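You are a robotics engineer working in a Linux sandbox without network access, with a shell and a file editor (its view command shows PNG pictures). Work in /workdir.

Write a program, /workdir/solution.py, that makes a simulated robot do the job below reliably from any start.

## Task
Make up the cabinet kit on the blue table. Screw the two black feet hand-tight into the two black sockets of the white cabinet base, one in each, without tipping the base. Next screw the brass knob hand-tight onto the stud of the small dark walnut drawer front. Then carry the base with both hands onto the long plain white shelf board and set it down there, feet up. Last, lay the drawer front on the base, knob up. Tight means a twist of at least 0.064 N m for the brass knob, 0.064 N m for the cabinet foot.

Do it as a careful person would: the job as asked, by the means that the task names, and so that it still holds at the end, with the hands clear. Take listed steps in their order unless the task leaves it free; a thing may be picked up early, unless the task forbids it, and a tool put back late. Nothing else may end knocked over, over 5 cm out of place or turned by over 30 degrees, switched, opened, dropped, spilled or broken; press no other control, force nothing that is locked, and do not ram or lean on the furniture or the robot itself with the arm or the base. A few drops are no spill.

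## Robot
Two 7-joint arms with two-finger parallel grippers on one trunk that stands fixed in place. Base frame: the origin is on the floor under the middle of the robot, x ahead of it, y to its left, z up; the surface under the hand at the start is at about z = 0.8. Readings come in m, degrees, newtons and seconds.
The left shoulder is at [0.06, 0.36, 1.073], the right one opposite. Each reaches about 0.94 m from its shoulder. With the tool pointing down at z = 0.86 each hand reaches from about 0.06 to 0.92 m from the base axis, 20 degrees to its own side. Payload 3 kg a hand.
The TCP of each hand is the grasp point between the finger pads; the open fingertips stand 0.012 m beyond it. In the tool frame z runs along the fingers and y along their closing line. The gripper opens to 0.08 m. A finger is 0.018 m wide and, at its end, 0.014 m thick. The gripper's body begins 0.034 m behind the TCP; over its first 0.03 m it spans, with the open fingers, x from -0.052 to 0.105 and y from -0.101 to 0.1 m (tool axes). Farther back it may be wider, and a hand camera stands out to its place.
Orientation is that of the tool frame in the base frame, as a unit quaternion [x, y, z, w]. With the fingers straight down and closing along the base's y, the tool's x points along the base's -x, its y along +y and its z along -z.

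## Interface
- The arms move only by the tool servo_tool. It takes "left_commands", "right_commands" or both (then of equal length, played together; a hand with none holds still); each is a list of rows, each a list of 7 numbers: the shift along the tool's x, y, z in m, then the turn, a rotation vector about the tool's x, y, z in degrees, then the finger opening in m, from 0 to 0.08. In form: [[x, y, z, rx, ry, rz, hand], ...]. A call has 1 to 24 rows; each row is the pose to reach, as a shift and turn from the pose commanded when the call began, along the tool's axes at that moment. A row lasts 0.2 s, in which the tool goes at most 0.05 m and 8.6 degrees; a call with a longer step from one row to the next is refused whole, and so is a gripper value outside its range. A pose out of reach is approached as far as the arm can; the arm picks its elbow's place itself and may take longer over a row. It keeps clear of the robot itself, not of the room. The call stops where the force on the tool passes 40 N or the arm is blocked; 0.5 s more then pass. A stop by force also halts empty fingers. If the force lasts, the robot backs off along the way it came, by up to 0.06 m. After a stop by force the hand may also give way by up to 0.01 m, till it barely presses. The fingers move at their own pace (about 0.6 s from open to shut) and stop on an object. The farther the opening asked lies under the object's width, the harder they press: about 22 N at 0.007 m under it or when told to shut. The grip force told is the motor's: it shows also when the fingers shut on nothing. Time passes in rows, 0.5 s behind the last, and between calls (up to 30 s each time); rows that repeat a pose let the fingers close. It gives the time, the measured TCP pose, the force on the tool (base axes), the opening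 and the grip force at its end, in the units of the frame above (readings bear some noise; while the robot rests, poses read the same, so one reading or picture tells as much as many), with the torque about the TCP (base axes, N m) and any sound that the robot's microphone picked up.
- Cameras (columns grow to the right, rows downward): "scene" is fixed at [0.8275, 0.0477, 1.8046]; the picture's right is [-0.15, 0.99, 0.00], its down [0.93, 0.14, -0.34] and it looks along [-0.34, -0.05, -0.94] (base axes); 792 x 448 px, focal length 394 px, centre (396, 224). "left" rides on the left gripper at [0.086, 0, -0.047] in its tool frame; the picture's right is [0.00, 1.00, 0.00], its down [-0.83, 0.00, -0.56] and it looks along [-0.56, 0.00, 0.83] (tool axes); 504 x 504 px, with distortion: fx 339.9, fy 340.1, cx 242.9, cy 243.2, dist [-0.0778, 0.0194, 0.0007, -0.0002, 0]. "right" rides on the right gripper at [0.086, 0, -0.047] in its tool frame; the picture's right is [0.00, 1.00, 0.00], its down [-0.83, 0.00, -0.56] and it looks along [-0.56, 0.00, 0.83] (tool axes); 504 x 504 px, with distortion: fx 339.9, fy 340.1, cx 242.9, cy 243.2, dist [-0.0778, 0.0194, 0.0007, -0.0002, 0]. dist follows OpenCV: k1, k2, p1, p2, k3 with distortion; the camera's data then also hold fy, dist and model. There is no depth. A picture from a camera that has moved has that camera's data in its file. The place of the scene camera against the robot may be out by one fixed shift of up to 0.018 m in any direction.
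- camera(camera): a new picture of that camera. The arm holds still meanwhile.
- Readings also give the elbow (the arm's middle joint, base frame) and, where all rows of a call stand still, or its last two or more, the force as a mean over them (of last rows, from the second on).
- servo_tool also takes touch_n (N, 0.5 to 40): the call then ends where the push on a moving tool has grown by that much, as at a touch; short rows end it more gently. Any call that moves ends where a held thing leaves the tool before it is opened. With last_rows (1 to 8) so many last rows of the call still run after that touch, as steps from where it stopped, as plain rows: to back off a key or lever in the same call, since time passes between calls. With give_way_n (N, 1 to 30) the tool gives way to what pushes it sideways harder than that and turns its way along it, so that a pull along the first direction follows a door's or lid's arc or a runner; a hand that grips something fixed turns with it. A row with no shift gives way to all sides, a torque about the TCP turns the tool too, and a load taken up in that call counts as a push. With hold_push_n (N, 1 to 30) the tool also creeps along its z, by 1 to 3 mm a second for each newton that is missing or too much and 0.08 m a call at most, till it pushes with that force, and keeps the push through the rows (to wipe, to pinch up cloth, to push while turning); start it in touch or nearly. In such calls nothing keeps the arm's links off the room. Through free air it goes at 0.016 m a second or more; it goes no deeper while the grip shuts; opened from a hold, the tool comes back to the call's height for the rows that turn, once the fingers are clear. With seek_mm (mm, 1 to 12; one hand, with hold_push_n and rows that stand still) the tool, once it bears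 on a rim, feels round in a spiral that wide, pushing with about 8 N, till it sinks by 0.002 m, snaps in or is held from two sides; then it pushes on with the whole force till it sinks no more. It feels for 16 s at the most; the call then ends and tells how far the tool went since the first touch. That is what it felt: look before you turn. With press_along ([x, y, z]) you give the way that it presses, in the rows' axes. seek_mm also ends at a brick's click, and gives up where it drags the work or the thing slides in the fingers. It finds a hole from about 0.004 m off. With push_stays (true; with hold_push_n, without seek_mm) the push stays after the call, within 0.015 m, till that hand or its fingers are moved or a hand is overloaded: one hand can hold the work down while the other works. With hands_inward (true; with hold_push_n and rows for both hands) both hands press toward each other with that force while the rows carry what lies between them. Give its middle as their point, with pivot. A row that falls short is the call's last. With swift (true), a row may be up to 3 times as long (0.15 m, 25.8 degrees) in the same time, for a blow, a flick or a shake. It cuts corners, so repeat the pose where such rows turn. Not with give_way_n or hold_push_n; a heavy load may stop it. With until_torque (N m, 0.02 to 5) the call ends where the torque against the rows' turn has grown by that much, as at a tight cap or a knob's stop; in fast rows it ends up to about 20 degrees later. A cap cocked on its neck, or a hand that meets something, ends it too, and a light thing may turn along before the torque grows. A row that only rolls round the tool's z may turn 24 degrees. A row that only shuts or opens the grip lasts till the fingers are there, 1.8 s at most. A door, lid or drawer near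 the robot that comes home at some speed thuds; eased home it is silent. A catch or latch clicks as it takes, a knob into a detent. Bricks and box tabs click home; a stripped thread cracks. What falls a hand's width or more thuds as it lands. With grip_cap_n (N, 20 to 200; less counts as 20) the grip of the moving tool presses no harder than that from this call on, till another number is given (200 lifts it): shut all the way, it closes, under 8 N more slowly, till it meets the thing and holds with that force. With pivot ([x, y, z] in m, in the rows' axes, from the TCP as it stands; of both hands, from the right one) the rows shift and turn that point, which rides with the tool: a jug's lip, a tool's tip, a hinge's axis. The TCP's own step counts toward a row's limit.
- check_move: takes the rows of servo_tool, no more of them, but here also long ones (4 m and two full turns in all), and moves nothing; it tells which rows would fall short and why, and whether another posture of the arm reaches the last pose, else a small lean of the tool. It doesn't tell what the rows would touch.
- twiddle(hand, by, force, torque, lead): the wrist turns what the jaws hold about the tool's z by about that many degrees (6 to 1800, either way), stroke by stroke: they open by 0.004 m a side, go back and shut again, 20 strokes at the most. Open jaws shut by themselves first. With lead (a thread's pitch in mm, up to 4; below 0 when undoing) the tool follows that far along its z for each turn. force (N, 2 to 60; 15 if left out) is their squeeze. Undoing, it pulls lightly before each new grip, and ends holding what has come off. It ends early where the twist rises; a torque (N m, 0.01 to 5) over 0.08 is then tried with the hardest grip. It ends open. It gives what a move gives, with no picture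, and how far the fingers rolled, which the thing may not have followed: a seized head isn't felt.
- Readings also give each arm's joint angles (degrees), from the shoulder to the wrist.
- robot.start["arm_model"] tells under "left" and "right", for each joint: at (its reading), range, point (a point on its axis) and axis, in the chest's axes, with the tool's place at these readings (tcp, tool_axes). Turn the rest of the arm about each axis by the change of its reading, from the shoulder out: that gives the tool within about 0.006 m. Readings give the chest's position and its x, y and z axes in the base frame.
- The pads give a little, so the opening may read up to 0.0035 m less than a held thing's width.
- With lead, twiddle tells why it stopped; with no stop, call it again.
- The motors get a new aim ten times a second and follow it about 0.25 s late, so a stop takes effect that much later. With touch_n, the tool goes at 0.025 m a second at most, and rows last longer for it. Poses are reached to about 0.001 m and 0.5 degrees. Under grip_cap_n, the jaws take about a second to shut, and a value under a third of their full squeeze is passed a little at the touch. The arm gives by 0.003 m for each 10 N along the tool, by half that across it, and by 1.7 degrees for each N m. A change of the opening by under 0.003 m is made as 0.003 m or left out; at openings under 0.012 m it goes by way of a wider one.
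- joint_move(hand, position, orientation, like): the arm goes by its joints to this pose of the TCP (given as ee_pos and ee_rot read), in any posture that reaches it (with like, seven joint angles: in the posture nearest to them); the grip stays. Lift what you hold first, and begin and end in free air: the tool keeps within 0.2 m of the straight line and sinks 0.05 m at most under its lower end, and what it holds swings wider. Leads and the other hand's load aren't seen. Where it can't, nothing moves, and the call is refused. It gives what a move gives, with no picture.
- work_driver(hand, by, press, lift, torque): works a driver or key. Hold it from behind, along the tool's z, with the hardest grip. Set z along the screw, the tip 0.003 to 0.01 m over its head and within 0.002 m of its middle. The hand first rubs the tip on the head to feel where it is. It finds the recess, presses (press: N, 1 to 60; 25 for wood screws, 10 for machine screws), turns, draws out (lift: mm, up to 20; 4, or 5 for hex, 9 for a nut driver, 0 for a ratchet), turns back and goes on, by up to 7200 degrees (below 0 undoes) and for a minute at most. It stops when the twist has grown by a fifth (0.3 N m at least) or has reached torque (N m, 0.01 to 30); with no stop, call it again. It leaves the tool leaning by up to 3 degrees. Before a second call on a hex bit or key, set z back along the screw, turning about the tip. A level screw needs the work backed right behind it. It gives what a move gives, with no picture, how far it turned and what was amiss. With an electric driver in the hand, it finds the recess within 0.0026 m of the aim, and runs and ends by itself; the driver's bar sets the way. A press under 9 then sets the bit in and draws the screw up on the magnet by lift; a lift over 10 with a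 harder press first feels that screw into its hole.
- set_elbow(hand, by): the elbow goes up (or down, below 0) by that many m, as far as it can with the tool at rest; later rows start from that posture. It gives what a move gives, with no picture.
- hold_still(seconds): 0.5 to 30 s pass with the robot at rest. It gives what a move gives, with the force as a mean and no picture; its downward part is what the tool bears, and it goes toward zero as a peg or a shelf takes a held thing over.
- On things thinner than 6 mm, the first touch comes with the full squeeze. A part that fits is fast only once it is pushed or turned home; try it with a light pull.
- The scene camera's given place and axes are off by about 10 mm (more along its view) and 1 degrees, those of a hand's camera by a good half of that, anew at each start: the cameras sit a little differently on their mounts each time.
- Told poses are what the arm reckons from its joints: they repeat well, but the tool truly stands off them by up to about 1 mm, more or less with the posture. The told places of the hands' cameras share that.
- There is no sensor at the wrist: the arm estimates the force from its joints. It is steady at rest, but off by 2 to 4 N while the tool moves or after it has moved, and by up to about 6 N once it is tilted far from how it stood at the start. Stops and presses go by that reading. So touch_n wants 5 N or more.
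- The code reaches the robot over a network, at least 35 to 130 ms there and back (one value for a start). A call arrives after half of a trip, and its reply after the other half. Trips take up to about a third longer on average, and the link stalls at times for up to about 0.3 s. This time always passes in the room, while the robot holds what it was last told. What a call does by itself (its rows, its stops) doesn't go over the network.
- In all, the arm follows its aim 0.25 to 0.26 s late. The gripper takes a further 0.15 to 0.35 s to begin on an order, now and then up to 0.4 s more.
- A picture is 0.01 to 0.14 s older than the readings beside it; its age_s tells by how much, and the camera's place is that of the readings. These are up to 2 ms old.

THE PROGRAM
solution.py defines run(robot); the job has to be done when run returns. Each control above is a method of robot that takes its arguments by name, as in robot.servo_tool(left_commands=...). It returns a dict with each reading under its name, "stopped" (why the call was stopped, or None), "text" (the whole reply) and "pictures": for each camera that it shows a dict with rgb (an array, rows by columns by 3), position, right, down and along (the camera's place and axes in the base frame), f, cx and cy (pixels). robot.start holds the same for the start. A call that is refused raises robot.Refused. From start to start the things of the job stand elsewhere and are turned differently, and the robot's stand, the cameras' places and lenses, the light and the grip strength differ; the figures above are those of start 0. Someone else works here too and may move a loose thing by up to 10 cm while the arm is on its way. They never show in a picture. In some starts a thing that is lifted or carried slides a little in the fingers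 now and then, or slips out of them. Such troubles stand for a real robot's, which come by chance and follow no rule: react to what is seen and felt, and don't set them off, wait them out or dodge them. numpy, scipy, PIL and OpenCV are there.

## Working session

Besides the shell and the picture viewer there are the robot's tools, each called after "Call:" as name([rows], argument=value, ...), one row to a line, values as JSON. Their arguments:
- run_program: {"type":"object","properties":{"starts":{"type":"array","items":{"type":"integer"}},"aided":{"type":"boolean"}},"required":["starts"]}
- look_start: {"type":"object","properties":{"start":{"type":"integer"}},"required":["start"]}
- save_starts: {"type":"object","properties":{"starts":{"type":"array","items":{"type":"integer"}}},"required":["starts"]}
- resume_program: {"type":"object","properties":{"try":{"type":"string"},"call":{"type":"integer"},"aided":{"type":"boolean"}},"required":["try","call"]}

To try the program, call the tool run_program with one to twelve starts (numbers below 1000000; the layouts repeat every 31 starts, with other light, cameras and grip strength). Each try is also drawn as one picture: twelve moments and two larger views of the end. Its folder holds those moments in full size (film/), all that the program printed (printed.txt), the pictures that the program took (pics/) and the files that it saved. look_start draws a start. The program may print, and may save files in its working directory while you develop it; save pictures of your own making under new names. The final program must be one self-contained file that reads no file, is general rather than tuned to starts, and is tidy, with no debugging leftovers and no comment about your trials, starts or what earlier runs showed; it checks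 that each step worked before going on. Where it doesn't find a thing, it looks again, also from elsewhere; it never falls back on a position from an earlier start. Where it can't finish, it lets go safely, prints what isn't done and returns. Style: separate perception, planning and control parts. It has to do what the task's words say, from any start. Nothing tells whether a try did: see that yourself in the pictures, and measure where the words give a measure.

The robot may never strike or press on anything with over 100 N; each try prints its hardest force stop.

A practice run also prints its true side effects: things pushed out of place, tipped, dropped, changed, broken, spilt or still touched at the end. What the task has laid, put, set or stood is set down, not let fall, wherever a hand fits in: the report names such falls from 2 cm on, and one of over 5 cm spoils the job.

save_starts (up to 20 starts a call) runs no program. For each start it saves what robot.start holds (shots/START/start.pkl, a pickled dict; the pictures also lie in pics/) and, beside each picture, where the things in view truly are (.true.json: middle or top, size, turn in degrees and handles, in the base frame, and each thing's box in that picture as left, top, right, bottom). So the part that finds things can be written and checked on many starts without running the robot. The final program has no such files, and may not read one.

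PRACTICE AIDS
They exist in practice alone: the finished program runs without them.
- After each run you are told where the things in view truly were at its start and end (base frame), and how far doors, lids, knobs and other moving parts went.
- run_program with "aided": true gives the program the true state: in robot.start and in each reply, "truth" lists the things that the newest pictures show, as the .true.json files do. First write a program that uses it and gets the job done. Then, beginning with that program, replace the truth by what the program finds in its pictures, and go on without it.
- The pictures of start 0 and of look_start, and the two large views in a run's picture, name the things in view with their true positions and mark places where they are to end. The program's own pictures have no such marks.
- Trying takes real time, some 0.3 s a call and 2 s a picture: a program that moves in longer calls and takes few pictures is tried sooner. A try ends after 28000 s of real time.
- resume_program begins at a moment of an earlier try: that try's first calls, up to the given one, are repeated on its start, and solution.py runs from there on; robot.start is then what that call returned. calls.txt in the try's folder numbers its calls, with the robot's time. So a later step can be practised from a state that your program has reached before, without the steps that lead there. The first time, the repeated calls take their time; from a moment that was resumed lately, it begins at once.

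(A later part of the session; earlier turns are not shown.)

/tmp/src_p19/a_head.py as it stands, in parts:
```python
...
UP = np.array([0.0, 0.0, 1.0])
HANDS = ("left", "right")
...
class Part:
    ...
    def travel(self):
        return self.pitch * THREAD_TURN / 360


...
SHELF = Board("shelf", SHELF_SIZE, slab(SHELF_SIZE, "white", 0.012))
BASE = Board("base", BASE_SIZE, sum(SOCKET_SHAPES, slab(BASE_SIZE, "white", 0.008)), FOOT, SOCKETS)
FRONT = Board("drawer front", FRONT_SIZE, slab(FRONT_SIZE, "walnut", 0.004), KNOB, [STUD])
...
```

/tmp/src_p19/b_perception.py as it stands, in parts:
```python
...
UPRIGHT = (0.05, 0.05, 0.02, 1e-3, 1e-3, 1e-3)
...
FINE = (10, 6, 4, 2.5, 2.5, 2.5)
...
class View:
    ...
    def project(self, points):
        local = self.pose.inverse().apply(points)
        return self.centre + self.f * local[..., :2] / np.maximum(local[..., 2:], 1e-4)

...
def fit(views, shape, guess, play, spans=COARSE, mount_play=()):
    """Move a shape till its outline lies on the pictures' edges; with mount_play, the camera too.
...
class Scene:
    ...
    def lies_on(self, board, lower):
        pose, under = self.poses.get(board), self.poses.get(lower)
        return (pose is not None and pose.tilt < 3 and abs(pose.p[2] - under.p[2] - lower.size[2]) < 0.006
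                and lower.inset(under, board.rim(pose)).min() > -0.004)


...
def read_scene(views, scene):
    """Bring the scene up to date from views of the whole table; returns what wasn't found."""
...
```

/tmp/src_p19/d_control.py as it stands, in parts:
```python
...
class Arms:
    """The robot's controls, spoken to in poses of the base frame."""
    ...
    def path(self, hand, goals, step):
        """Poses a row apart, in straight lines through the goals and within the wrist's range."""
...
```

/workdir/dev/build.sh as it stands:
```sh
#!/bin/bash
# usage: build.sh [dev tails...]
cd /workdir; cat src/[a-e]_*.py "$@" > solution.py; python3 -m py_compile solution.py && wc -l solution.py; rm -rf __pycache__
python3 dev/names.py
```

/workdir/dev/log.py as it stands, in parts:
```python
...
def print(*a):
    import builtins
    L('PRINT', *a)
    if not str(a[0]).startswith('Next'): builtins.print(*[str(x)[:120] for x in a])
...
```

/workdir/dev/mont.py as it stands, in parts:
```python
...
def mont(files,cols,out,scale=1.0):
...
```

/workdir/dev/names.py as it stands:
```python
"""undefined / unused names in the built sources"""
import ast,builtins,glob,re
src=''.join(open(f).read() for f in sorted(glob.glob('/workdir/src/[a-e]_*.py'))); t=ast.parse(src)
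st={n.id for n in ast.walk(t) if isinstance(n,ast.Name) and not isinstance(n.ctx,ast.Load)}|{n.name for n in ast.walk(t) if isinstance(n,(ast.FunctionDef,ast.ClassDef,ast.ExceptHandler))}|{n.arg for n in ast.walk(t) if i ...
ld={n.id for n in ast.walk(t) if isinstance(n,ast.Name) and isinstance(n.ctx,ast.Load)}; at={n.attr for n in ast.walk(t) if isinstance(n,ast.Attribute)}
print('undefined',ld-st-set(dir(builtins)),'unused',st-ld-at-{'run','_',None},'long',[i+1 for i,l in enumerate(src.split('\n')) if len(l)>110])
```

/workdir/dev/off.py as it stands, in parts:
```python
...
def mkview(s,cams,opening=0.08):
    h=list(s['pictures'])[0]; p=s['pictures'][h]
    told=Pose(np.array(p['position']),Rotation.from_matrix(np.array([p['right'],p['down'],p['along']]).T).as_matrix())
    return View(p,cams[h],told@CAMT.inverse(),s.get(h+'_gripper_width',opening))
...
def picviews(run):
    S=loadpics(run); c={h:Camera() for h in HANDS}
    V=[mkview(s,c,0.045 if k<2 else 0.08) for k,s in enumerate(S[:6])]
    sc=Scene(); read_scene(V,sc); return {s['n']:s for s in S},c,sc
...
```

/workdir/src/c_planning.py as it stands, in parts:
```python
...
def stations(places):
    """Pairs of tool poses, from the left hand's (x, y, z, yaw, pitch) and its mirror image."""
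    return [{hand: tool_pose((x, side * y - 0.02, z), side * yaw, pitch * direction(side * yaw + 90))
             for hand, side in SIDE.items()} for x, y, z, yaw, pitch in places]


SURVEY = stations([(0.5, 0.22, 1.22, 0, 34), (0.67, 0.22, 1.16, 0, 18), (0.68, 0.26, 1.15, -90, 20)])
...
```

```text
truly, at the start (base frame, m): upturned cabinet base middle [0.706, -0.143, 0.815], turned 178.0 degrees; walnut drawer front middle [0.774, 0.216, 0.809], turned 86.0 degrees; white cabinet shelf middle [0.35, -0.1, 0.808], turned 90.0 degrees; cabinet foot middle [0.63, -0.3, 0.839], turned 90.0 degrees; cabinet foot middle [0.78, -0.3, 0.839], turned 90.0 degrees; brass knob middle [0.65, 0.1, 0.814], turned 90.0 degrees; meter power button middle [0.62, 0.315, 0.836], slid to -0.0 (shut 0.0, open 0.003); moisture meter middle [0.591, 0.315, 0.814], turned 90.0 degrees; nail batten middle [0.34, 0.32, 0.819], turned 92.0 degrees; driver direction slider middle [0.511, 0.466, 0.853], slid to 0.01 (shut 0.0, open 0.02)
truly, at the end (base frame, m): upturned cabinet base middle [0.351, -0.1, 0.831], turned 91.0 degrees; walnut drawer front middle [0.351, -0.1, 0.843], turned 1.0 degrees; white cabinet shelf middle [0.35, -0.1, 0.808], turned 90.0 degrees; driver direction slider middle [0.511, 0.466, 0.853], slid to 0.01 (shut 0.0, open 0.02); cordless driver middle [0.53, 0.487, 0.83], turned 90.0 degrees; driver trigger middle [0.52, 0.505, 0.83], slid to -0.0 (shut 0.0, open 0.008); meter power button middle [0.62, 0.315, 0.836], slid to -0.0 (shut 0.0, open 0.003); cordless driver battery middle [0.638, 0.47, 0.83], turned 90.0 degrees; moisture meter middle [0.591, 0.315, 0.814], turned 90.0 degrees; driver chuck middle [0.475, 0.578, 0.83], turned to -0.0 degrees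 (shut 0.0, open 360.0); nail batten middle [0.34, 0.32, 0.819], turned 92.0 degrees; cabinet foot middle [0.352, -0.19, 0.885], turned -76.0 degrees; rubber mallet middle [0.255, 0.51, 0.829], turned -90.0 degrees; brass knob middle [0.351, -0.1, 0.866], turned -163.0 degrees; hammer middle [0.38, 0.62, 0.816], turned 90.0 degrees; fence lock lever middle [0.513, -0.815, 0.852], turned to -0.0 degrees (shut 0.0, open 70.0)
truly, parts that move: meter power button slides from 0 (shut) to 3 (open) mm: -0 at the start, -0 to -0 on the way, -0 at the end; driver direction slider slides from 0 (shut) to 20 (open) mm: 10 at the start, 10 to 10 on the way, 10 at the end; first nail slides from 0 (shut) to 20 (open) mm: 0 at the start, 0 to 0 on the way, 0 at the end; second nail slides from 0 (shut) to 20 (open) mm: 0 at the start, 0 to 0 on the way, 0 at the end; driver trigger slides from 0 (shut) to 8 (open) mm: -0 at the start, -0 to -0 on the way, -0 at the end; driver chuck turns from 0 (shut) to 360 (open) degrees: -0 at the start, -0 to -0 on the way, -0 at the end; third castor fork turns from 0 (shut) to 360 (open) degrees: 0 at the start, 0 to 0 on the way, 0 at the end; third castor wheel turns from 0 (shut) to 360 (open) degrees: -0 at the start, -0 to -0 on the way, -0 at the end
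Next: screw in a foot of the base.
The foot is tight: the base turns along.
Next: screw in a foot of the base.
The foot is tight: the base turns along.
Next: screw in a foot of the base.
The foot is tight: the base turns along.
Next: screw in a knob of the drawer front.
The knob is tight: the drawer front turns along.
Next: carry the base onto the shelf.
Next: lay the drawer front on the base.
The job is done.

start 93250: the program ran to its end; ended at 462 s after 261 calls; force stops 0; side effects: none; picture: runs/063_start93250/film.png
truly, at the start (base frame, m): upturned cabinet base middle [0.741, 0.007, 0.815], turned -3.0 degrees; walnut drawer front middle [0.858, 0.284, 0.809], turned 29.0 degrees; white cabinet shelf middle [0.379, -0.123, 0.808], turned 81.0 degrees; cabinet foot middle [0.68, -0.2, 0.839], turned 90.0 degrees; brass knob middle [0.7, 0.2, 0.814], turned 90.0 degrees; cabinet foot middle [0.83, -0.2, 0.839], turned 90.0 degrees; meter power button middle [0.67, 0.415, 0.836], slid to -0.0 (shut 0.0, open 0.003); moisture meter middle [0.641, 0.415, 0.814], turned 90.0 degrees; nail batten middle [0.39, 0.42, 0.819], turned 92.0 degrees; cordless driver middle [0.58, 0.587, 0.83], turned 90.0 degrees; rubber mallet middle [0.305, 0.61, 0.829], turned -90.0 degrees
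truly, at the end (base frame, m): upturned cabinet base middle [0.38, -0.122, 0.831], turned -98.0 degrees; walnut drawer front middle [0.381, -0.121, 0.843], turned -8.0 degrees; white cabinet shelf middle [0.379, -0.123, 0.808], turned 81.0 degrees; first nail middle [0.392, 0.36, 0.854], slid to 0.0 (shut 0.0, open 0.02); nail batten middle [0.39, 0.42, 0.819], turned 92.0 degrees; meter power button middle [0.67, 0.415, 0.836], slid to -0.0 (shut 0.0, open 0.003); moisture meter middle [0.641, 0.415, 0.814], turned 90.0 degrees; cordless driver middle [0.58, 0.587, 0.83], turned 90.0 degrees; cabinet foot middle [0.366, -0.211, 0.885], turned -78.0 degrees; fence lock lever middle [0.562, -0.715, 0.852], turned to -0.0 degrees (shut 0.0, open 70.0); table fence middle [0.585, -0.711, 0.82], slid to 0.0 (shut 0.0, open 0.42); brass knob middle [0.381, -0.121, 0.866], turned -89.0 degrees
truly, parts that move: meter power button slides from 0 (shut) to 3 (open) mm: -0 at the start, -0 to -0 on the way, -0 at the end; first nail slides from 0 (shut) to 20 (open) mm: 0 at the start, 0 to 0 on the way, 0 at the end; third castor fork turns from 0 (shut) to 360 (open) degrees: 0 at the start, 0 to 0 on the way, 0 at the end; third castor wheel turns from 0 (shut) to 360 (open) degrees: -0 at the start, -0 to -0 on the way, -0 at the end; second castor fork turns from 0 (shut) to 360 (open) degrees: 0 at the start, 0 to 0 on the way, 0 at the end; second castor wheel turns from 0 (shut) to 360 (open) degrees: -0 at the start, -0 to -0 on the way, -0 at the end; table fence slides from 0 (shut) to 420 (open) mm: 0 at the start, 0 to 0 on the way, 0 at the end; fence lock lever turns from 0 (shut) to 70 (open) degrees: -0 at the start, -0 to -0 on the way, -0 at the end
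Next: screw in a foot of the base.
The foot is tight: the arm feels 0.6 N m.
Next: screw in a foot of the base.
The foot is tight: the base turns along.
Next: screw in a foot of the base.
The foot is tight: the base turns along.
Next: screw in a knob of the drawer front.
Next: screw in a knob of the drawer front.
The knob is tight: the drawer front turns along.
Next: carry the base onto the shelf.
Next: lay the drawer front on the base.
The job is done.

start 93284: the program ran to its end; ended at 476 s after 262 calls; force stops 0; side effects: none; picture: runs/063_start93284/film.png
truly, at the start (base frame, m): upturned cabinet base middle [0.75, -0.05, 0.815], turned -180.0 degrees; walnut drawer front middle [0.867, 0.232, 0.809], turned 177.0 degrees; white cabinet shelf middle [0.394, -0.112, 0.808], turned 83.0 degrees; nail batten middle [0.39, 0.37, 0.819], turned 92.0 degrees; meter power button middle [0.67, 0.365, 0.836], slid to -0.0 (shut 0.0, open 0.003); moisture meter middle [0.641, 0.365, 0.814], turned 90.0 degrees; brass knob middle [0.7, 0.15, 0.814], turned 90.0 degrees; cabinet foot middle [0.68, -0.25, 0.839], turned 90.0 degrees; driver direction slider middle [0.561, 0.516, 0.853], slid to 0.01 (shut 0.0, open 0.02); cordless driver middle [0.58, 0.537, 0.83], turned 90.0 degrees; rubber mallet middle [0.305, 0.56, 0.829], turned -90.0 degrees; driver trigger middle [0.57, 0.555, 0.83], slid to -0.0 (shut 0.0, open 0.008); cordless driver battery middle [0.688, 0.52, 0.83], turned 90.0 degrees; cabinet foot middle [0.83, -0.25, 0.839], turned 90.0 degrees
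truly, at the end (base frame, m): upturned cabinet base middle [0.396, -0.111, 0.831], turned 84.0 degrees; walnut drawer front middle [0.396, -0.111, 0.843], turned 174.0 degrees; white cabinet shelf middle [0.394, -0.112, 0.808], turned 83.0 degrees; driver direction slider middle [0.561, 0.516, 0.853], slid to 0.01 (shut 0.0, open 0.02); first nail middle [0.392, 0.31, 0.854], slid to 0.0 (shut 0.0, open 0.02); nail batten middle [0.39, 0.37, 0.819], turned 92.0 degrees; cordless driver middle [0.58, 0.537, 0.83], turned 90.0 degrees; meter power button middle [0.67, 0.365, 0.836], slid to -0.0 (shut 0.0, open 0.003); driver trigger middle [0.57, 0.555, 0.83], slid to -0.0 (shut 0.0, open 0.008); moisture meter middle [0.641, 0.365, 0.814], turned 90.0 degrees; cabinet foot middle [0.386, -0.201, 0.885], turned -79.0 degrees; rubber mallet middle [0.305, 0.56, 0.829], turned -90.0 degrees; cordless driver battery middle [0.688, 0.52, 0.83], turned 90.0 degrees; brass knob middle [0.396, -0.111, 0.866], turned -72.0 degrees; table fence middle [0.585, -0.761, 0.82], slid to 0.0 (shut 0.0, open 0.42)
truly, parts that move: meter power button slides from 0 (shut) to 3 (open) mm: -0 at the start, -0 to -0 on the way, -0 at the end; driver direction slider slides from 0 (shut) to 20 (open) mm: 10 at the start, 10 to 10 on the way, 10 at the end; driver trigger slides from 0 (shut) to 8 (open) mm: -0 at the start, -0 to -0 on the way, -0 at the end; first nail slides from 0 (shut) to 20 (open) mm: 0 at the start, 0 to 0 on the way, 0 at the end; second nail slides from 0 (shut) to 20 (open) mm: 0 at the start, 0 to 0 on the way, 0 at the end; third castor fork turns from 0 (shut) to 360 (open) degrees: 0 at the start, 0 to 0 on the way, 0 at the end; third castor wheel turns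 from 0 (shut) to 360 (open) degrees: -0 at the start, -0 to -0 on the way, -0 at the end; table fence slides from 0 (shut) to 420 (open) mm: 0 at the start, 0 to 0 on the way, 0 at the end
Next: screw in a foot of the base.
The foot is tight: the base turns along.
Next: screw in a foot of the base.
The foot is tight: the base turns along.
Next: screw in a foot of the base.
The foot is tight: the base turns along.
Next: screw in a knob of the drawer front.
Next: screw in a knob of the drawer front.
The knob is tight: the drawer front turns along.
Next: carry the base onto the shelf.
Next: lay the drawer front on the base.
The job is done.

start 93329: the program ran to its end; ended at 450 s after 247 calls; force stops 0; side effects: none; picture: runs/063_start93329/film.png
truly, at the start (base frame, m): upturned cabinet base middle [0.7, 0.0, 0.815], turned -180.0 degrees; walnut drawer front middle [0.789, 0.306, 0.809], turned -101.0 degrees; white cabinet shelf middle [0.35, 0.0, 0.808], turned 90.0 degrees; cabinet foot middle [0.63, -0.2, 0.839], turned 90.0 degrees; brass knob middle [0.65, 0.2, 0.814], turned 90.0 degrees; meter power button middle [0.62, 0.415, 0.836], slid to -0.0 (shut 0.0, open 0.003); cabinet foot middle [0.78, -0.2, 0.839], turned 90.0 degrees; moisture meter middle [0.591, 0.415, 0.814], turned 90.0 degrees; nail batten middle [0.34, 0.42, 0.819], turned 92.0 degrees; cordless driver middle [0.53, 0.587, 0.83], turned 90.0 degrees; cordless driver battery middle [0.638, 0.57, 0.83], turned 90.0 degrees; rubber mallet middle [0.255, 0.61, 0.829], turned -90.0 degrees
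truly, at the end (base frame, m): upturned cabinet base middle [0.351, -0.061, 0.831], turned 90.0 degrees; walnut drawer front middle [0.352, -0.063, 0.843], turned -179.0 degrees; white cabinet shelf middle [0.35, 0.0, 0.808], turned 90.0 degrees; meter power button middle [0.62, 0.415, 0.836], slid to -0.0 (shut 0.0, open 0.003); moisture meter middle [0.591, 0.415, 0.814], turned 90.0 degrees; nail batten middle [0.34, 0.42, 0.819], turned 92.0 degrees; cordless driver middle [0.53, 0.587, 0.83], turned 90.0 degrees; cordless driver battery middle [0.638, 0.57, 0.83], turned 90.0 degrees; cabinet foot middle [0.351, -0.151, 0.885], turned -78.0 degrees; rubber mallet middle [0.255, 0.61, 0.829], turned -90.0 degrees; table fence middle [0.535, -0.711, 0.82], slid to 0.0 (shut 0.0, open 0.42); cabinet foot middle [0.35, 0.029, 0.885], turned -163.0 degrees
truly, parts that move: meter power button slides from 0 (shut) to 3 (open) mm: -0 at the start, -0 to -0 on the way, -0 at the end; first nail slides from 0 (shut) to 20 (open) mm: 0 at the start, 0 to 0 on the way, 0 at the end; third castor fork turns from 0 (shut) to 360 (open) degrees: 0 at the start, 0 to 0 on the way, 0 at the end; third castor wheel turns from 0 (shut) to 360 (open) degrees: -0 at the start, -0 to -0 on the way, -0 at the end; second castor fork turns from 0 (shut) to 360 (open) degrees: 0 at the start, 0 to 0 on the way, 0 at the end; second castor wheel turns from 0 (shut) to 360 (open) degrees: -0 at the start, -0 to -0 on the way, -0 at the end; table fence slides from 0 (shut) to 420 (open) mm: 0 at the start, 0 to 0 on the way, 0 at the end
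Next: screw in a foot of the base.
The foot is tight: the base turns along.
Next: screw in a foot of the base.
The foot is tight: the base turns along.
Next: screw in a foot of the base.
The foot is tight: the base turns along.
Next: screw in a knob of the drawer front.
The knob is tight: the drawer front turns along.
Next: carry the base onto the shelf.
Next: lay the drawer front on the base.
The job is done.

start 93368: the program ran to its end; ended at 570 s after 311 calls; force stops 0; side effects: none; picture: runs/063_start93368/film.png
truly, at the start (base frame, m): upturned cabinet base middle [0.75, 0.0, 0.815], turned -180.0 degrees; walnut drawer front middle [0.831, 0.284, 0.809], turned 11.0 degrees; white cabinet shelf middle [0.4, 0.0, 0.808], turned 90.0 degrees; cabinet foot middle [0.68, -0.2, 0.839], turned 90.0 degrees; cabinet foot middle [0.83, -0.2, 0.839], turned 90.0 degrees; meter power button middle [0.67, 0.415, 0.836], slid to -0.0 (shut 0.0, open 0.003); brass knob middle [0.7, 0.2, 0.814], turned 90.0 degrees; nail batten middle [0.39, 0.42, 0.819], turned 92.0 degrees; moisture meter middle [0.641, 0.415, 0.814], turned 90.0 degrees; driver direction slider middle [0.561, 0.566, 0.853], slid to 0.01 (shut 0.0, open 0.02); cordless driver middle [0.58, 0.587, 0.83], turned 90.0 degrees; rubber mallet middle [0.305, 0.61, 0.829], turned -90.0 degrees; driver trigger middle [0.57, 0.605, 0.83], slid to -0.0 (shut 0.0, open 0.008); cordless driver battery middle [0.688, 0.57, 0.83], turned 90.0 degrees
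truly, at the end (base frame, m): upturned cabinet base middle [0.4, 0.021, 0.831], turned 89.0 degrees; walnut drawer front middle [0.399, 0.02, 0.843], turned -1.0 degrees; white cabinet shelf middle [0.4, 0.0, 0.808], turned 90.0 degrees; first nail middle [0.392, 0.36, 0.854], slid to 0.0 (shut 0.0, open 0.02); nail batten middle [0.39, 0.42, 0.819], turned 92.0 degrees; driver direction slider middle [0.561, 0.566, 0.853], slid to 0.01 (shut 0.0, open 0.02); meter power button middle [0.67, 0.415, 0.836], slid to -0.0 (shut 0.0, open 0.003); moisture meter middle [0.641, 0.415, 0.814], turned 90.0 degrees; cordless driver middle [0.58, 0.587, 0.83], turned 90.0 degrees; driver trigger middle [0.57, 0.605, 0.83], slid to -0.0 (shut 0.0, open 0.008); rubber mallet middle [0.305, 0.61, 0.829], turned -90.0 degrees; cabinet foot middle [0.401, 0.111, 0.885], turned -165.0 degrees; cordless driver battery middle [0.688, 0.57, 0.83], turned 90.0 degrees; fence lock lever middle [0.563, -0.715, 0.852], turned to -0.0 degrees (shut 0.0, open 70.0); driver chuck middle [0.525, 0.678, 0.83], turned to -0.0 degrees (shut 0.0, open 360.0); table fence middle [0.585, -0.711, 0.82], slid to 0.0 (shut 0.0, open 0.42)
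truly, parts that move: meter power button slides from 0 (shut) to 3 (open) mm: -0 at the start, -0 to -0 on the way, -0 at the end; driver direction slider slides from 0 (shut) to 20 (open) mm: 10 at the start, 10 to 10 on the way, 10 at the end; driver trigger slides from 0 (shut) to 8 (open) mm: -0 at the start, -0 to -0 on the way, -0 at the end; first nail slides from 0 (shut) to 20 (open) mm: 0 at the start, 0 to 0 on the way, 0 at the end; driver chuck turns from 0 (shut) to 360 (open) degrees: -0 at the start, -0 to -0 on the way, -0 at the end; third castor fork turns from 0 (shut) to 360 (open) degrees: 0 at the start, 0 to 0 on the way, 0 at the end; third castor wheel turns from 0 (shut) to 360 (open) degrees: -0 at the start, -0 to -0 on the way, -0 at the end; table fence slides from 0 (shut) to 420 (open) mm: 0 at the start, 0 to 0 on the way, 0 at the end
Next: screw in a foot of the base.
The foot is tight: the base turns along.
Next: screw in a foot of the base.
The foot is tight: the base turns along.
Next: screw in a foot of the base.
Setback: stopped in row 3 (right hand): the held thing left the tool; the commanded pose is now the measured one
Next: screw in a foot of the base.
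Next: screw in a foot of the base.
Next: screw in a foot of the base.
The foot is tight: the arm feels 0.7 N m.
Next: screw in a knob of the drawer front.
The knob is tight: the drawer front turns along.
Next: carry the base onto the shelf.
Next: lay the drawer front on the base.
The job is done.
```

View /workdir/runs/063_start93368/film.png

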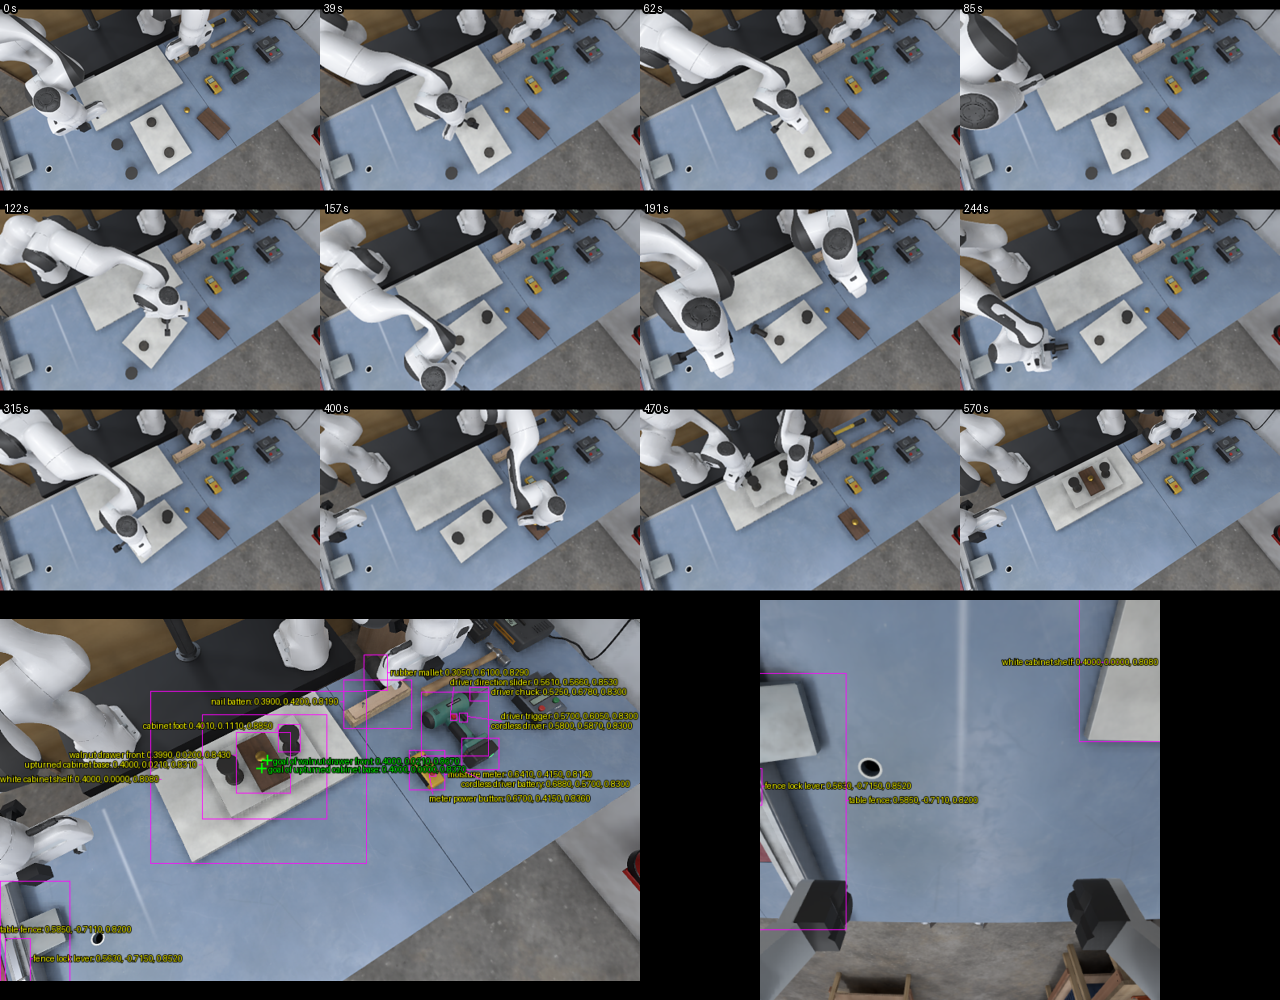

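View /workdir/runs/063_start93074/film.png

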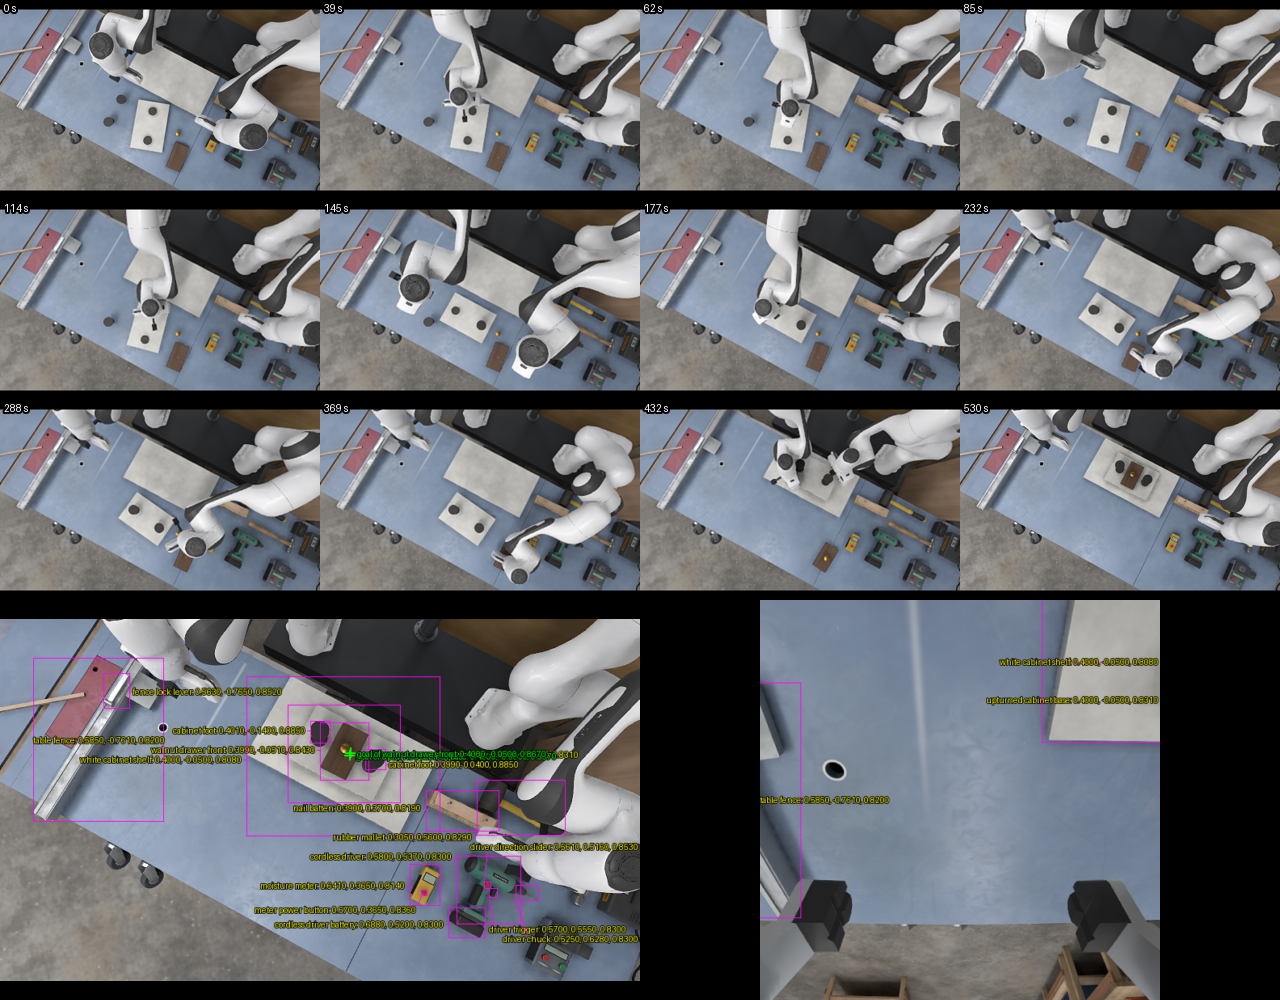

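```bash
cd /workdir && cat src/[a-e]_*.py | cmp - solution.py && echo same && cp solution.py /tmp/final_d.py && ls runs/063_start93074 && ls runs/063_start93074/pics | tail -14 && cat dev/mont.py
```

```text
same
calls.txt
film
film.png
pics
printed.txt
solution.py
314_left.json
314_left.png
322_left.json
322_left.png
323_right.json
323_right.png
325_left.json
325_left.png
326_right.json
326_right.png
328_left.json
328_left.png
329_right.json
329_right.png
import sys,cv2,numpy as np
def mont(files,cols,out,scale=1.0):
    ims=[cv2.imread(f) if isinstance(f,str) else f for f in files]
    ims=[cv2.resize(i,None,fx=scale,fy=scale,interpolation=cv2.INTER_AREA if scale<1 else cv2.INTER_CUBIC) for i in ims]
    h=max(i.shape[0] for i in ims); w=max(i.shape[1] for i in ims)
    rows=(len(ims)+cols-1)//cols
    M=np.zeros((rows*h,cols*w,3),np.uint8)
    for k,i in enumerate(ims):
        M[(k//cols)*h:(k//cols)*h+i.shape[0],(k%cols)*w:(k%cols)*w+i.shape[1]]=i
    cv2.imwrite(out,M)
if __name__=='__main__':
    mont(sys.argv[4:],int(sys.argv[1]),sys.argv[2],float(sys.argv[3]))
```

```bash
cd /workdir/dev && cat > t62.py <<'EOF'
from off import *
import sys
ims=[]
for run in sorted(os.path.basename(r) for r in glob.glob('/workdir/runs/063_*')):
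    S,c,sc=picviews(run)
    last=[S[n] for n in sorted(S)[-6:]]
    V=[mkview(s,c) for s in last]
    sc.fitted[BASE]=[0,1]; sc.fitted[FRONT]=[0]
    miss=read_scene(V,sc)
    out=[]
    for b,seat in ((BASE,0),(BASE,1),(FRONT,0)):
        g=sc.seat(b,seat); p,s=fit(V,b.part.shape,g,UPRIGHT,FINE)
        out.append(f"{b.part.name} dz {1000*(p.p[2]-g.p[2]):+.1f} ({s:.2f})")
    print(run,miss,sc.lies_on(BASE,SHELF),sc.lies_on(FRONT,BASE),*out,flush=True)
    v=V[0]; u=v.project(sc.poses[BASE].p+UP*0.05).astype(int)
    im=cv2.copyMakeBorder(np.clip(v.rgb[...,::-1],0,255).astype(np.uint8),200,200,200,200,cv2.BORDER_CONSTANT)
    im=im[u[1]+200-120:u[1]+200+120,u[0]+200-160:u[0]+200+160].copy()
    cv2.putText(im,run[9:],(4,16),0,0.6,(0,255,255),2); ims.append(im)
mont(ims,4,'/workdir/dev/ends063.png')
EOF
time python3 t62.py; cd /workdir; grep -n -i "thud\|crack\|fall\|fell" runs/063_*/printed.txt runs/063_*/calls.txt | cut -c1-200 | head
```

```text
063_start93000 [] True True foot dz -9.8 (0.47) foot dz +0.6 (0.39) knob dz +0.8 (0.90)
063_start93041 [] True True foot dz -10.9 (0.43) foot dz -0.9 (0.36) knob dz +0.0 (0.83)
063_start93074 [] True True foot dz -0.5 (0.44) foot dz +6.7 (0.27) knob dz -1.1 (0.88)
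063_start93110 [] True True foot dz -2.3 (0.68) foot dz -1.9 (0.37) knob dz -1.1 (0.94)
063_start93144 [] True True foot dz -25.1 (0.36) foot dz +0.5 (0.40) knob dz -1.2 (0.91)
063_start93178 [] True True foot dz -13.2 (0.44) foot dz -5.7 (0.36) knob dz +0.5 (0.91)
063_start93212 [] True True foot dz +0.5 (0.40) foot dz +1.2 (0.41) knob dz -0.1 (0.86)
063_start93246 [] True True foot dz -3.4 (0.67) foot dz -1.7 (0.42) knob dz +0.0 (0.94)
063_start93250 [] True True foot dz -12.9 (0.69) foot dz +0.5 (0.41) knob dz +0.6 (0.90)
063_start93284 [] True True foot dz -0.9 (0.43) foot dz -13.0 (0.61) knob dz -0.1 (0.90)
063_start93329 [] True True foot dz -4.6 (0.36) foot dz +0.3 (0.41) knob dz -0.9 (0.88)
063_start93368 [] True True foot dz +0.5 (0.49) foot dz -14.7 (0.47) knob dz +1.2 (0.86)
real	4m6.291s
user	4m0.107s
sys	0m4.644s
```

View /workdir/dev/ends063.png

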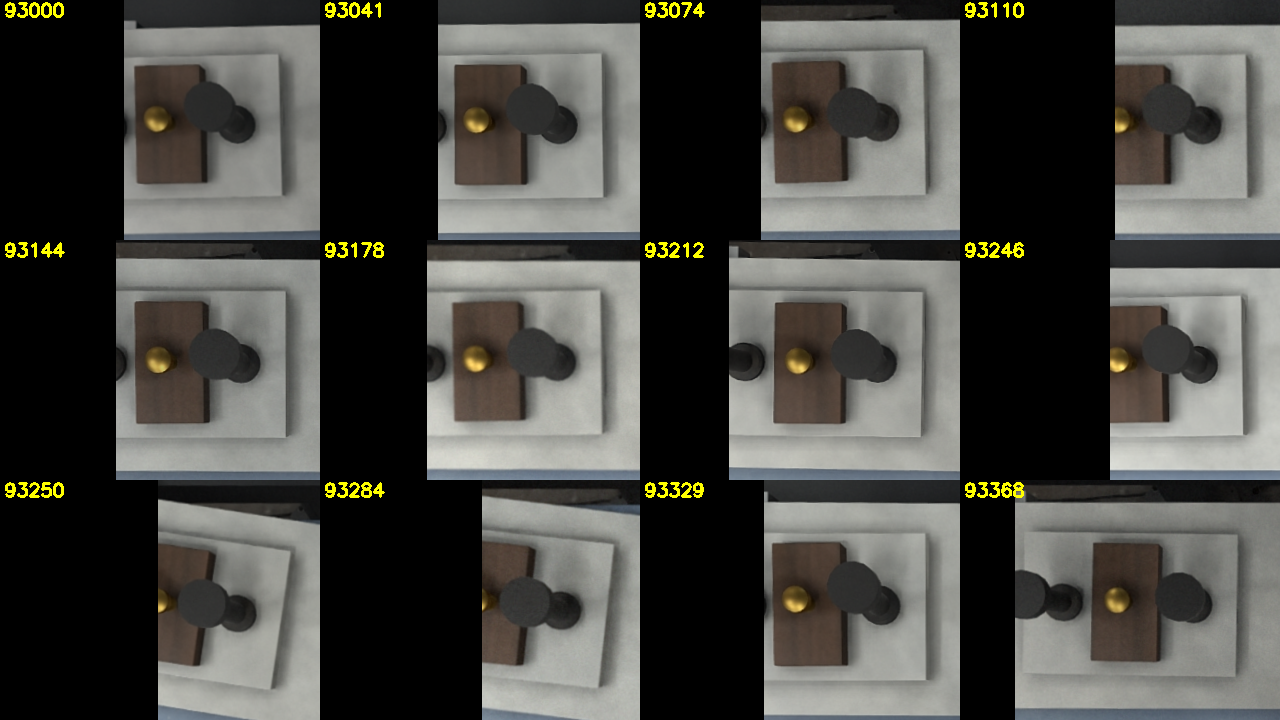

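```bash
cd /workdir && cat > dev/endcheck.py <<'EOF'

def run(robot):
    arms, found = Arms(robot), {}
    for station in SURVEY[:1] + stations([(0.45, 0.17, 1.12, -20, 15)]):
        arms.travel(station)
        for hand in HANDS:
            for t in robot.camera(camera=hand).get('truth', []):
                if t['name'].split()[-1] in ('foot', 'knob', 'base', 'front') and 'goal' not in t['name']:
                    found[t['name'].split()[-1], tuple(np.round(t['centre'], 2))] = t
    for (n, _), t in sorted(found.items()): print('CHECK', n, t['centre'], t['yaw'], t.get('tilt'), t.get('foot_top_z'))
EOF
dev/build.sh dev/endcheck.py; for s in 93000 93110 93246 93250 93284 93368; do echo $s $(tail -1 runs/063_start$s/calls.txt | cut -c1-100); done
```

```text
2015 solution.py
undefined set() unused {'__init__', '__post_init__', '__matmul__'} long []
93000 266 464.5 s servo_tool
93110 234 415.9 s servo_tool
93246 243 440.5 s servo_tool
93250 261 462.1 s servo_tool
93284 262 475.9 s servo_tool
93368 311 570.4 s servo_tool
```

Call:
resume_program(try="063_start93368", call=311, aided=true)

```text
start 93368: the program ran to its end; ended at 575 s after 6 calls; force stops 0; side effects: none; picture: runs/064_start93368/film.png
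truly, at the start (base frame, m): upturned cabinet base middle [0.75, 0.0, 0.815], turned -180.0 degrees; walnut drawer front middle [0.831, 0.284, 0.809], turned 11.0 degrees; white cabinet shelf middle [0.4, 0.0, 0.808], turned 90.0 degrees; cabinet foot middle [0.68, -0.2, 0.839], turned 90.0 degrees; cabinet foot middle [0.83, -0.2, 0.839], turned 90.0 degrees; meter power button middle [0.67, 0.415, 0.836], slid to -0.0 (shut 0.0, open 0.003); brass knob middle [0.7, 0.2, 0.814], turned 90.0 degrees; nail batten middle [0.39, 0.42, 0.819], turned 92.0 degrees; moisture meter middle [0.641, 0.415, 0.814], turned 90.0 degrees; driver direction slider middle [0.561, 0.566, 0.853], slid to 0.01 (shut 0.0, open 0.02); cordless driver middle [0.58, 0.587, 0.83], turned 90.0 degrees; rubber mallet middle [0.305, 0.61, 0.829], turned -90.0 degrees; driver trigger middle [0.57, 0.605, 0.83], slid to -0.0 (shut 0.0, open 0.008); cordless driver battery middle [0.688, 0.57, 0.83], turned 90.0 degrees
truly, at the end (base frame, m): upturned cabinet base middle [0.4, 0.021, 0.831], turned 89.0 degrees; walnut drawer front middle [0.399, 0.02, 0.843], turned -1.0 degrees; white cabinet shelf middle [0.4, 0.0, 0.808], turned 90.0 degrees; cabinet foot middle [0.401, 0.111, 0.885], turned -165.0 degrees; cabinet foot middle [0.399, -0.069, 0.885], turned 22.0 degrees; brass knob middle [0.399, 0.02, 0.866], turned 47.0 degrees; first nail middle [0.392, 0.36, 0.854], slid to 0.0 (shut 0.0, open 0.02); nail batten middle [0.39, 0.42, 0.819], turned 92.0 degrees; meter power button middle [0.67, 0.415, 0.836], slid to -0.0 (shut 0.0, open 0.003)
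truly, parts that move: meter power button slides from 0 (shut) to 3 (open) mm: -0 at the start, -0 to -0 on the way, -0 at the end; driver direction slider slides from 0 (shut) to 20 (open) mm: 10 at the start, 10 to 10 on the way, 10 at the end; driver trigger slides from 0 (shut) to 8 (open) mm: -0 at the start, -0 to -0 on the way, -0 at the end; driver chuck turns from 0 (shut) to 360 (open) degrees: -0 at the start, -0 to -0 on the way, -0 at the end; third castor fork turns from 0 (shut) to 360 (open) degrees: 0 at the start, 0 to 0 on the way, 0 at the end; table fence slides from 0 (shut) to 420 (open) mm: 0 at the start, 0 to 0 on the way, 0 at the end; fence lock lever turns from 0 (shut) to 70 (open) degrees: -0 at the start, -0 to -0 on the way, -0 at the end; first nail slides from 0 (shut) to 20 (open) mm: 0 at the start, 0 to 0 on the way, 0 at the end
CHECK base [0.4, 0.021, 0.831] 89.0 0 [0.816, 0.846]
CHECK foot [0.399, -0.069, 0.885] 22.0 0 [0.846, 0.924]
CHECK foot [0.401, 0.111, 0.885] -165.0 0 [0.846, 0.924]
CHECK front [0.399, 0.02, 0.843] -1.0 0 [0.834, 0.852]
CHECK knob [0.399, 0.02, 0.866] 47.0 0 [0.852, 0.881]
```

Call:
resume_program(try="063_start93000", call=266, aided=true)

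```text
start 93000: the program ran to its end; ended at 469 s after 6 calls; force stops 0; side effects: none; picture: runs/065_start93000/film.png
truly, at the start (base frame, m): upturned cabinet base middle [0.7, 0.0, 0.815], turned -180.0 degrees; walnut drawer front middle [0.811, 0.272, 0.809], turned 175.0 degrees; white cabinet shelf middle [0.345, -0.072, 0.808], turned -89.0 degrees; cabinet foot middle [0.63, -0.2, 0.839], turned 90.0 degrees; cabinet foot middle [0.78, -0.2, 0.839], turned 90.0 degrees; brass knob middle [0.65, 0.2, 0.814], turned 90.0 degrees; meter power button middle [0.62, 0.415, 0.836], slid to -0.0 (shut 0.0, open 0.003); moisture meter middle [0.591, 0.415, 0.814], turned 90.0 degrees; nail batten middle [0.34, 0.42, 0.819], turned 92.0 degrees
truly, at the end (base frame, m): upturned cabinet base middle [0.345, -0.071, 0.831], turned 92.0 degrees; walnut drawer front middle [0.344, -0.07, 0.843], turned -179.0 degrees; white cabinet shelf middle [0.345, -0.072, 0.808], turned -89.0 degrees; cabinet foot middle [0.347, -0.161, 0.885], turned -78.0 degrees; cabinet foot middle [0.342, 0.018, 0.885], turned -164.0 degrees; brass knob middle [0.344, -0.07, 0.866], turned -73.0 degrees; first nail middle [0.342, 0.36, 0.854], slid to 0.0 (shut 0.0, open 0.02); nail batten middle [0.34, 0.42, 0.819], turned 92.0 degrees; meter power button middle [0.62, 0.415, 0.836], slid to -0.0 (shut 0.0, open 0.003); moisture meter middle [0.591, 0.415, 0.814], turned 90.0 degrees
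truly, parts that move: meter power button slides from 0 (shut) to 3 (open) mm: -0 at the start, -0 to -0 on the way, -0 at the end; third castor fork turns from 0 (shut) to 360 (open) degrees: 0 at the start, 0 to 0 on the way, 0 at the end; third castor wheel turns from 0 (shut) to 360 (open) degrees: -0 at the start, -0 to -0 on the way, -0 at the end; second castor fork turns from 0 (shut) to 360 (open) degrees: 0 at the start, 0 to 0 on the way, 0 at the end; second castor wheel turns from 0 (shut) to 360 (open) degrees: -0 at the start, -0 to -0 on the way, -0 at the end; table fence slides from 0 (shut) to 420 (open) mm: 0 at the start, 0 to 0 on the way, 0 at the end; first nail slides from 0 (shut) to 20 (open) mm: 0 at the start, 0 to 0 on the way, 0 at the end; second nail slides from 0 (shut) to 20 (open) mm: 0 at the start, 0 to 0 on the way, 0 at the end
CHECK base [0.345, -0.071, 0.831] 92.0 0 [0.816, 0.846]
CHECK foot [0.342, 0.018, 0.885] -164.0 0 [0.846, 0.924]
CHECK foot [0.347, -0.161, 0.885] -78.0 0 [0.846, 0.924]
CHECK front [0.344, -0.07, 0.843] -179.0 0 [0.834, 0.852]
CHECK knob [0.344, -0.07, 0.866] -73.0 0 [0.852, 0.881]
```

Call:
resume_program(try="063_start93110", call=234, aided=true)

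```text
start 93110: the program ran to its end; ended at 420 s after 6 calls; force stops 0; side effects: none; picture: runs/066_start93110/film.png
truly, at the start (base frame, m): upturned cabinet base middle [0.7, -0.1, 0.815], turned -180.0 degrees; walnut drawer front middle [0.731, 0.182, 0.809], turned 87.0 degrees; white cabinet shelf middle [0.35, -0.1, 0.808], turned 90.0 degrees; cabinet foot middle [0.63, -0.3, 0.839], turned 90.0 degrees; cabinet foot middle [0.78, -0.3, 0.839], turned 90.0 degrees; brass knob middle [0.65, 0.1, 0.814], turned 90.0 degrees; meter power button middle [0.62, 0.315, 0.836], slid to -0.0 (shut 0.0, open 0.003); moisture meter middle [0.591, 0.315, 0.814], turned 90.0 degrees; nail batten middle [0.34, 0.32, 0.819], turned 92.0 degrees; cordless driver middle [0.53, 0.487, 0.83], turned 90.0 degrees; cordless driver battery middle [0.638, 0.47, 0.83], turned 90.0 degrees
truly, at the end (base frame, m): upturned cabinet base middle [0.351, -0.1, 0.831], turned 91.0 degrees; walnut drawer front middle [0.351, -0.1, 0.843], turned 0.0 degrees; white cabinet shelf middle [0.35, -0.1, 0.808], turned 90.0 degrees; cabinet foot middle [0.352, -0.19, 0.885], turned -79.0 degrees; brass knob middle [0.351, -0.1, 0.866], turned -158.0 degrees; cabinet foot middle [0.35, -0.01, 0.885], turned -159.0 degrees; first nail middle [0.342, 0.26, 0.854], slid to 0.0 (shut 0.0, open 0.02); nail batten middle [0.34, 0.32, 0.819], turned 92.0 degrees; second nail middle [0.338, 0.38, 0.854], slid to 0.0 (shut 0.0, open 0.02); meter power button middle [0.62, 0.315, 0.836], slid to -0.0 (shut 0.0, open 0.003); moisture meter middle [0.591, 0.315, 0.814], turned 90.0 degrees; cordless driver middle [0.53, 0.487, 0.83], turned 90.0 degrees; rubber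 mallet middle [0.255, 0.51, 0.829], turned -90.0 degrees
truly, parts that move: meter power button slides from 0 (shut) to 3 (open) mm: -0 at the start, -0 to -0 on the way, -0 at the end; third castor fork turns from 0 (shut) to 360 (open) degrees: 0 at the start, 0 to 0 on the way, 0 at the end; third castor wheel turns from 0 (shut) to 360 (open) degrees: -0 at the start, -0 to -0 on the way, -0 at the end; second castor fork turns from 0 (shut) to 360 (open) degrees: 0 at the start, 0 to 0 on the way, 0 at the end; second castor wheel turns from 0 (shut) to 360 (open) degrees: -0 at the start, -0 to -0 on the way, -0 at the end; first nail slides from 0 (shut) to 20 (open) mm: 0 at the start, 0 to 0 on the way, 0 at the end; second nail slides from 0 (shut) to 20 (open) mm: 0 at the start, 0 to 0 on the way, 0 at the end; driver direction slider slides from 0 (shut) to 20 (open) mm: 10 at the start, 10 to 10 on the way, 10 at the end
CHECK base [0.351, -0.1, 0.831] 91.0 0 [0.816, 0.846]
CHECK foot [0.352, -0.19, 0.885] -79.0 0 [0.846, 0.924]
CHECK foot [0.35, -0.01, 0.885] -159.0 0 [0.846, 0.924]
CHECK front [0.351, -0.1, 0.843] 0.0 0 [0.834, 0.852]
CHECK knob [0.351, -0.1, 0.866] -158.0 0 [0.852, 0.881]
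```

Call:
resume_program(try="063_start93246", call=243, aided=true)

```text
start 93246: the program ran to its end; ended at 446 s after 6 calls; force stops 0; side effects: none; picture: runs/067_start93246/film.png
truly, at the start (base frame, m): upturned cabinet base middle [0.706, -0.143, 0.815], turned 178.0 degrees; walnut drawer front middle [0.774, 0.216, 0.809], turned 86.0 degrees; white cabinet shelf middle [0.35, -0.1, 0.808], turned 90.0 degrees; cabinet foot middle [0.63, -0.3, 0.839], turned 90.0 degrees; cabinet foot middle [0.78, -0.3, 0.839], turned 90.0 degrees; brass knob middle [0.65, 0.1, 0.814], turned 90.0 degrees; meter power button middle [0.62, 0.315, 0.836], slid to -0.0 (shut 0.0, open 0.003); moisture meter middle [0.591, 0.315, 0.814], turned 90.0 degrees; nail batten middle [0.34, 0.32, 0.819], turned 92.0 degrees; driver direction slider middle [0.511, 0.466, 0.853], slid to 0.01 (shut 0.0, open 0.02)
truly, at the end (base frame, m): upturned cabinet base middle [0.351, -0.1, 0.831], turned 91.0 degrees; walnut drawer front middle [0.351, -0.1, 0.843], turned 1.0 degrees; white cabinet shelf middle [0.35, -0.1, 0.808], turned 90.0 degrees; cabinet foot middle [0.352, -0.19, 0.885], turned -76.0 degrees; brass knob middle [0.351, -0.1, 0.866], turned -163.0 degrees; cabinet foot middle [0.349, -0.01, 0.885], turned -162.0 degrees; first nail middle [0.342, 0.26, 0.854], slid to 0.0 (shut 0.0, open 0.02); nail batten middle [0.34, 0.32, 0.819], turned 92.0 degrees; second nail middle [0.338, 0.38, 0.854], slid to 0.0 (shut 0.0, open 0.02); meter power button middle [0.62, 0.315, 0.836], slid to -0.0 (shut 0.0, open 0.003); moisture meter middle [0.591, 0.315, 0.814], turned 90.0 degrees; driver direction slider middle [0.511, 0.466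, 0.853], slid to 0.01 (shut 0.0, open 0.02); cordless driver middle [0.53, 0.487, 0.83], turned 90.0 degrees; rubber mallet middle [0.255, 0.51, 0.829], turned -90.0 degrees
truly, parts that move: meter power button slides from 0 (shut) to 3 (open) mm: -0 at the start, -0 to -0 on the way, -0 at the end; driver direction slider slides from 0 (shut) to 20 (open) mm: 10 at the start, 10 to 10 on the way, 10 at the end; driver trigger slides from 0 (shut) to 8 (open) mm: -0 at the start, -0 to -0 on the way, -0 at the end; driver chuck turns from 0 (shut) to 360 (open) degrees: -0 at the start, -0 to -0 on the way, -0 at the end; third castor fork turns from 0 (shut) to 360 (open) degrees: 0 at the start, 0 to 0 on the way, 0 at the end; third castor wheel turns from 0 (shut) to 360 (open) degrees: -0 at the start, -0 to -0 on the way, -0 at the end; fence lock lever turns from 0 (shut) to 70 (open) degrees: -0 at the start, -0 to -0 on the way, -0 at the end; second castor fork turns from 0 (shut) to 360 (open) degrees: 0 at the start, 0 to 0 on the way, 0 at the end
CHECK base [0.351, -0.1, 0.831] 91.0 0 [0.816, 0.846]
CHECK foot [0.352, -0.19, 0.885] -76.0 0 [0.846, 0.924]
CHECK foot [0.349, -0.01, 0.885] -162.0 0 [0.846, 0.924]
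CHECK front [0.351, -0.1, 0.843] 1.0 0 [0.834, 0.852]
CHECK knob [0.351, -0.1, 0.866] -163.0 0 [0.852, 0.881]
```

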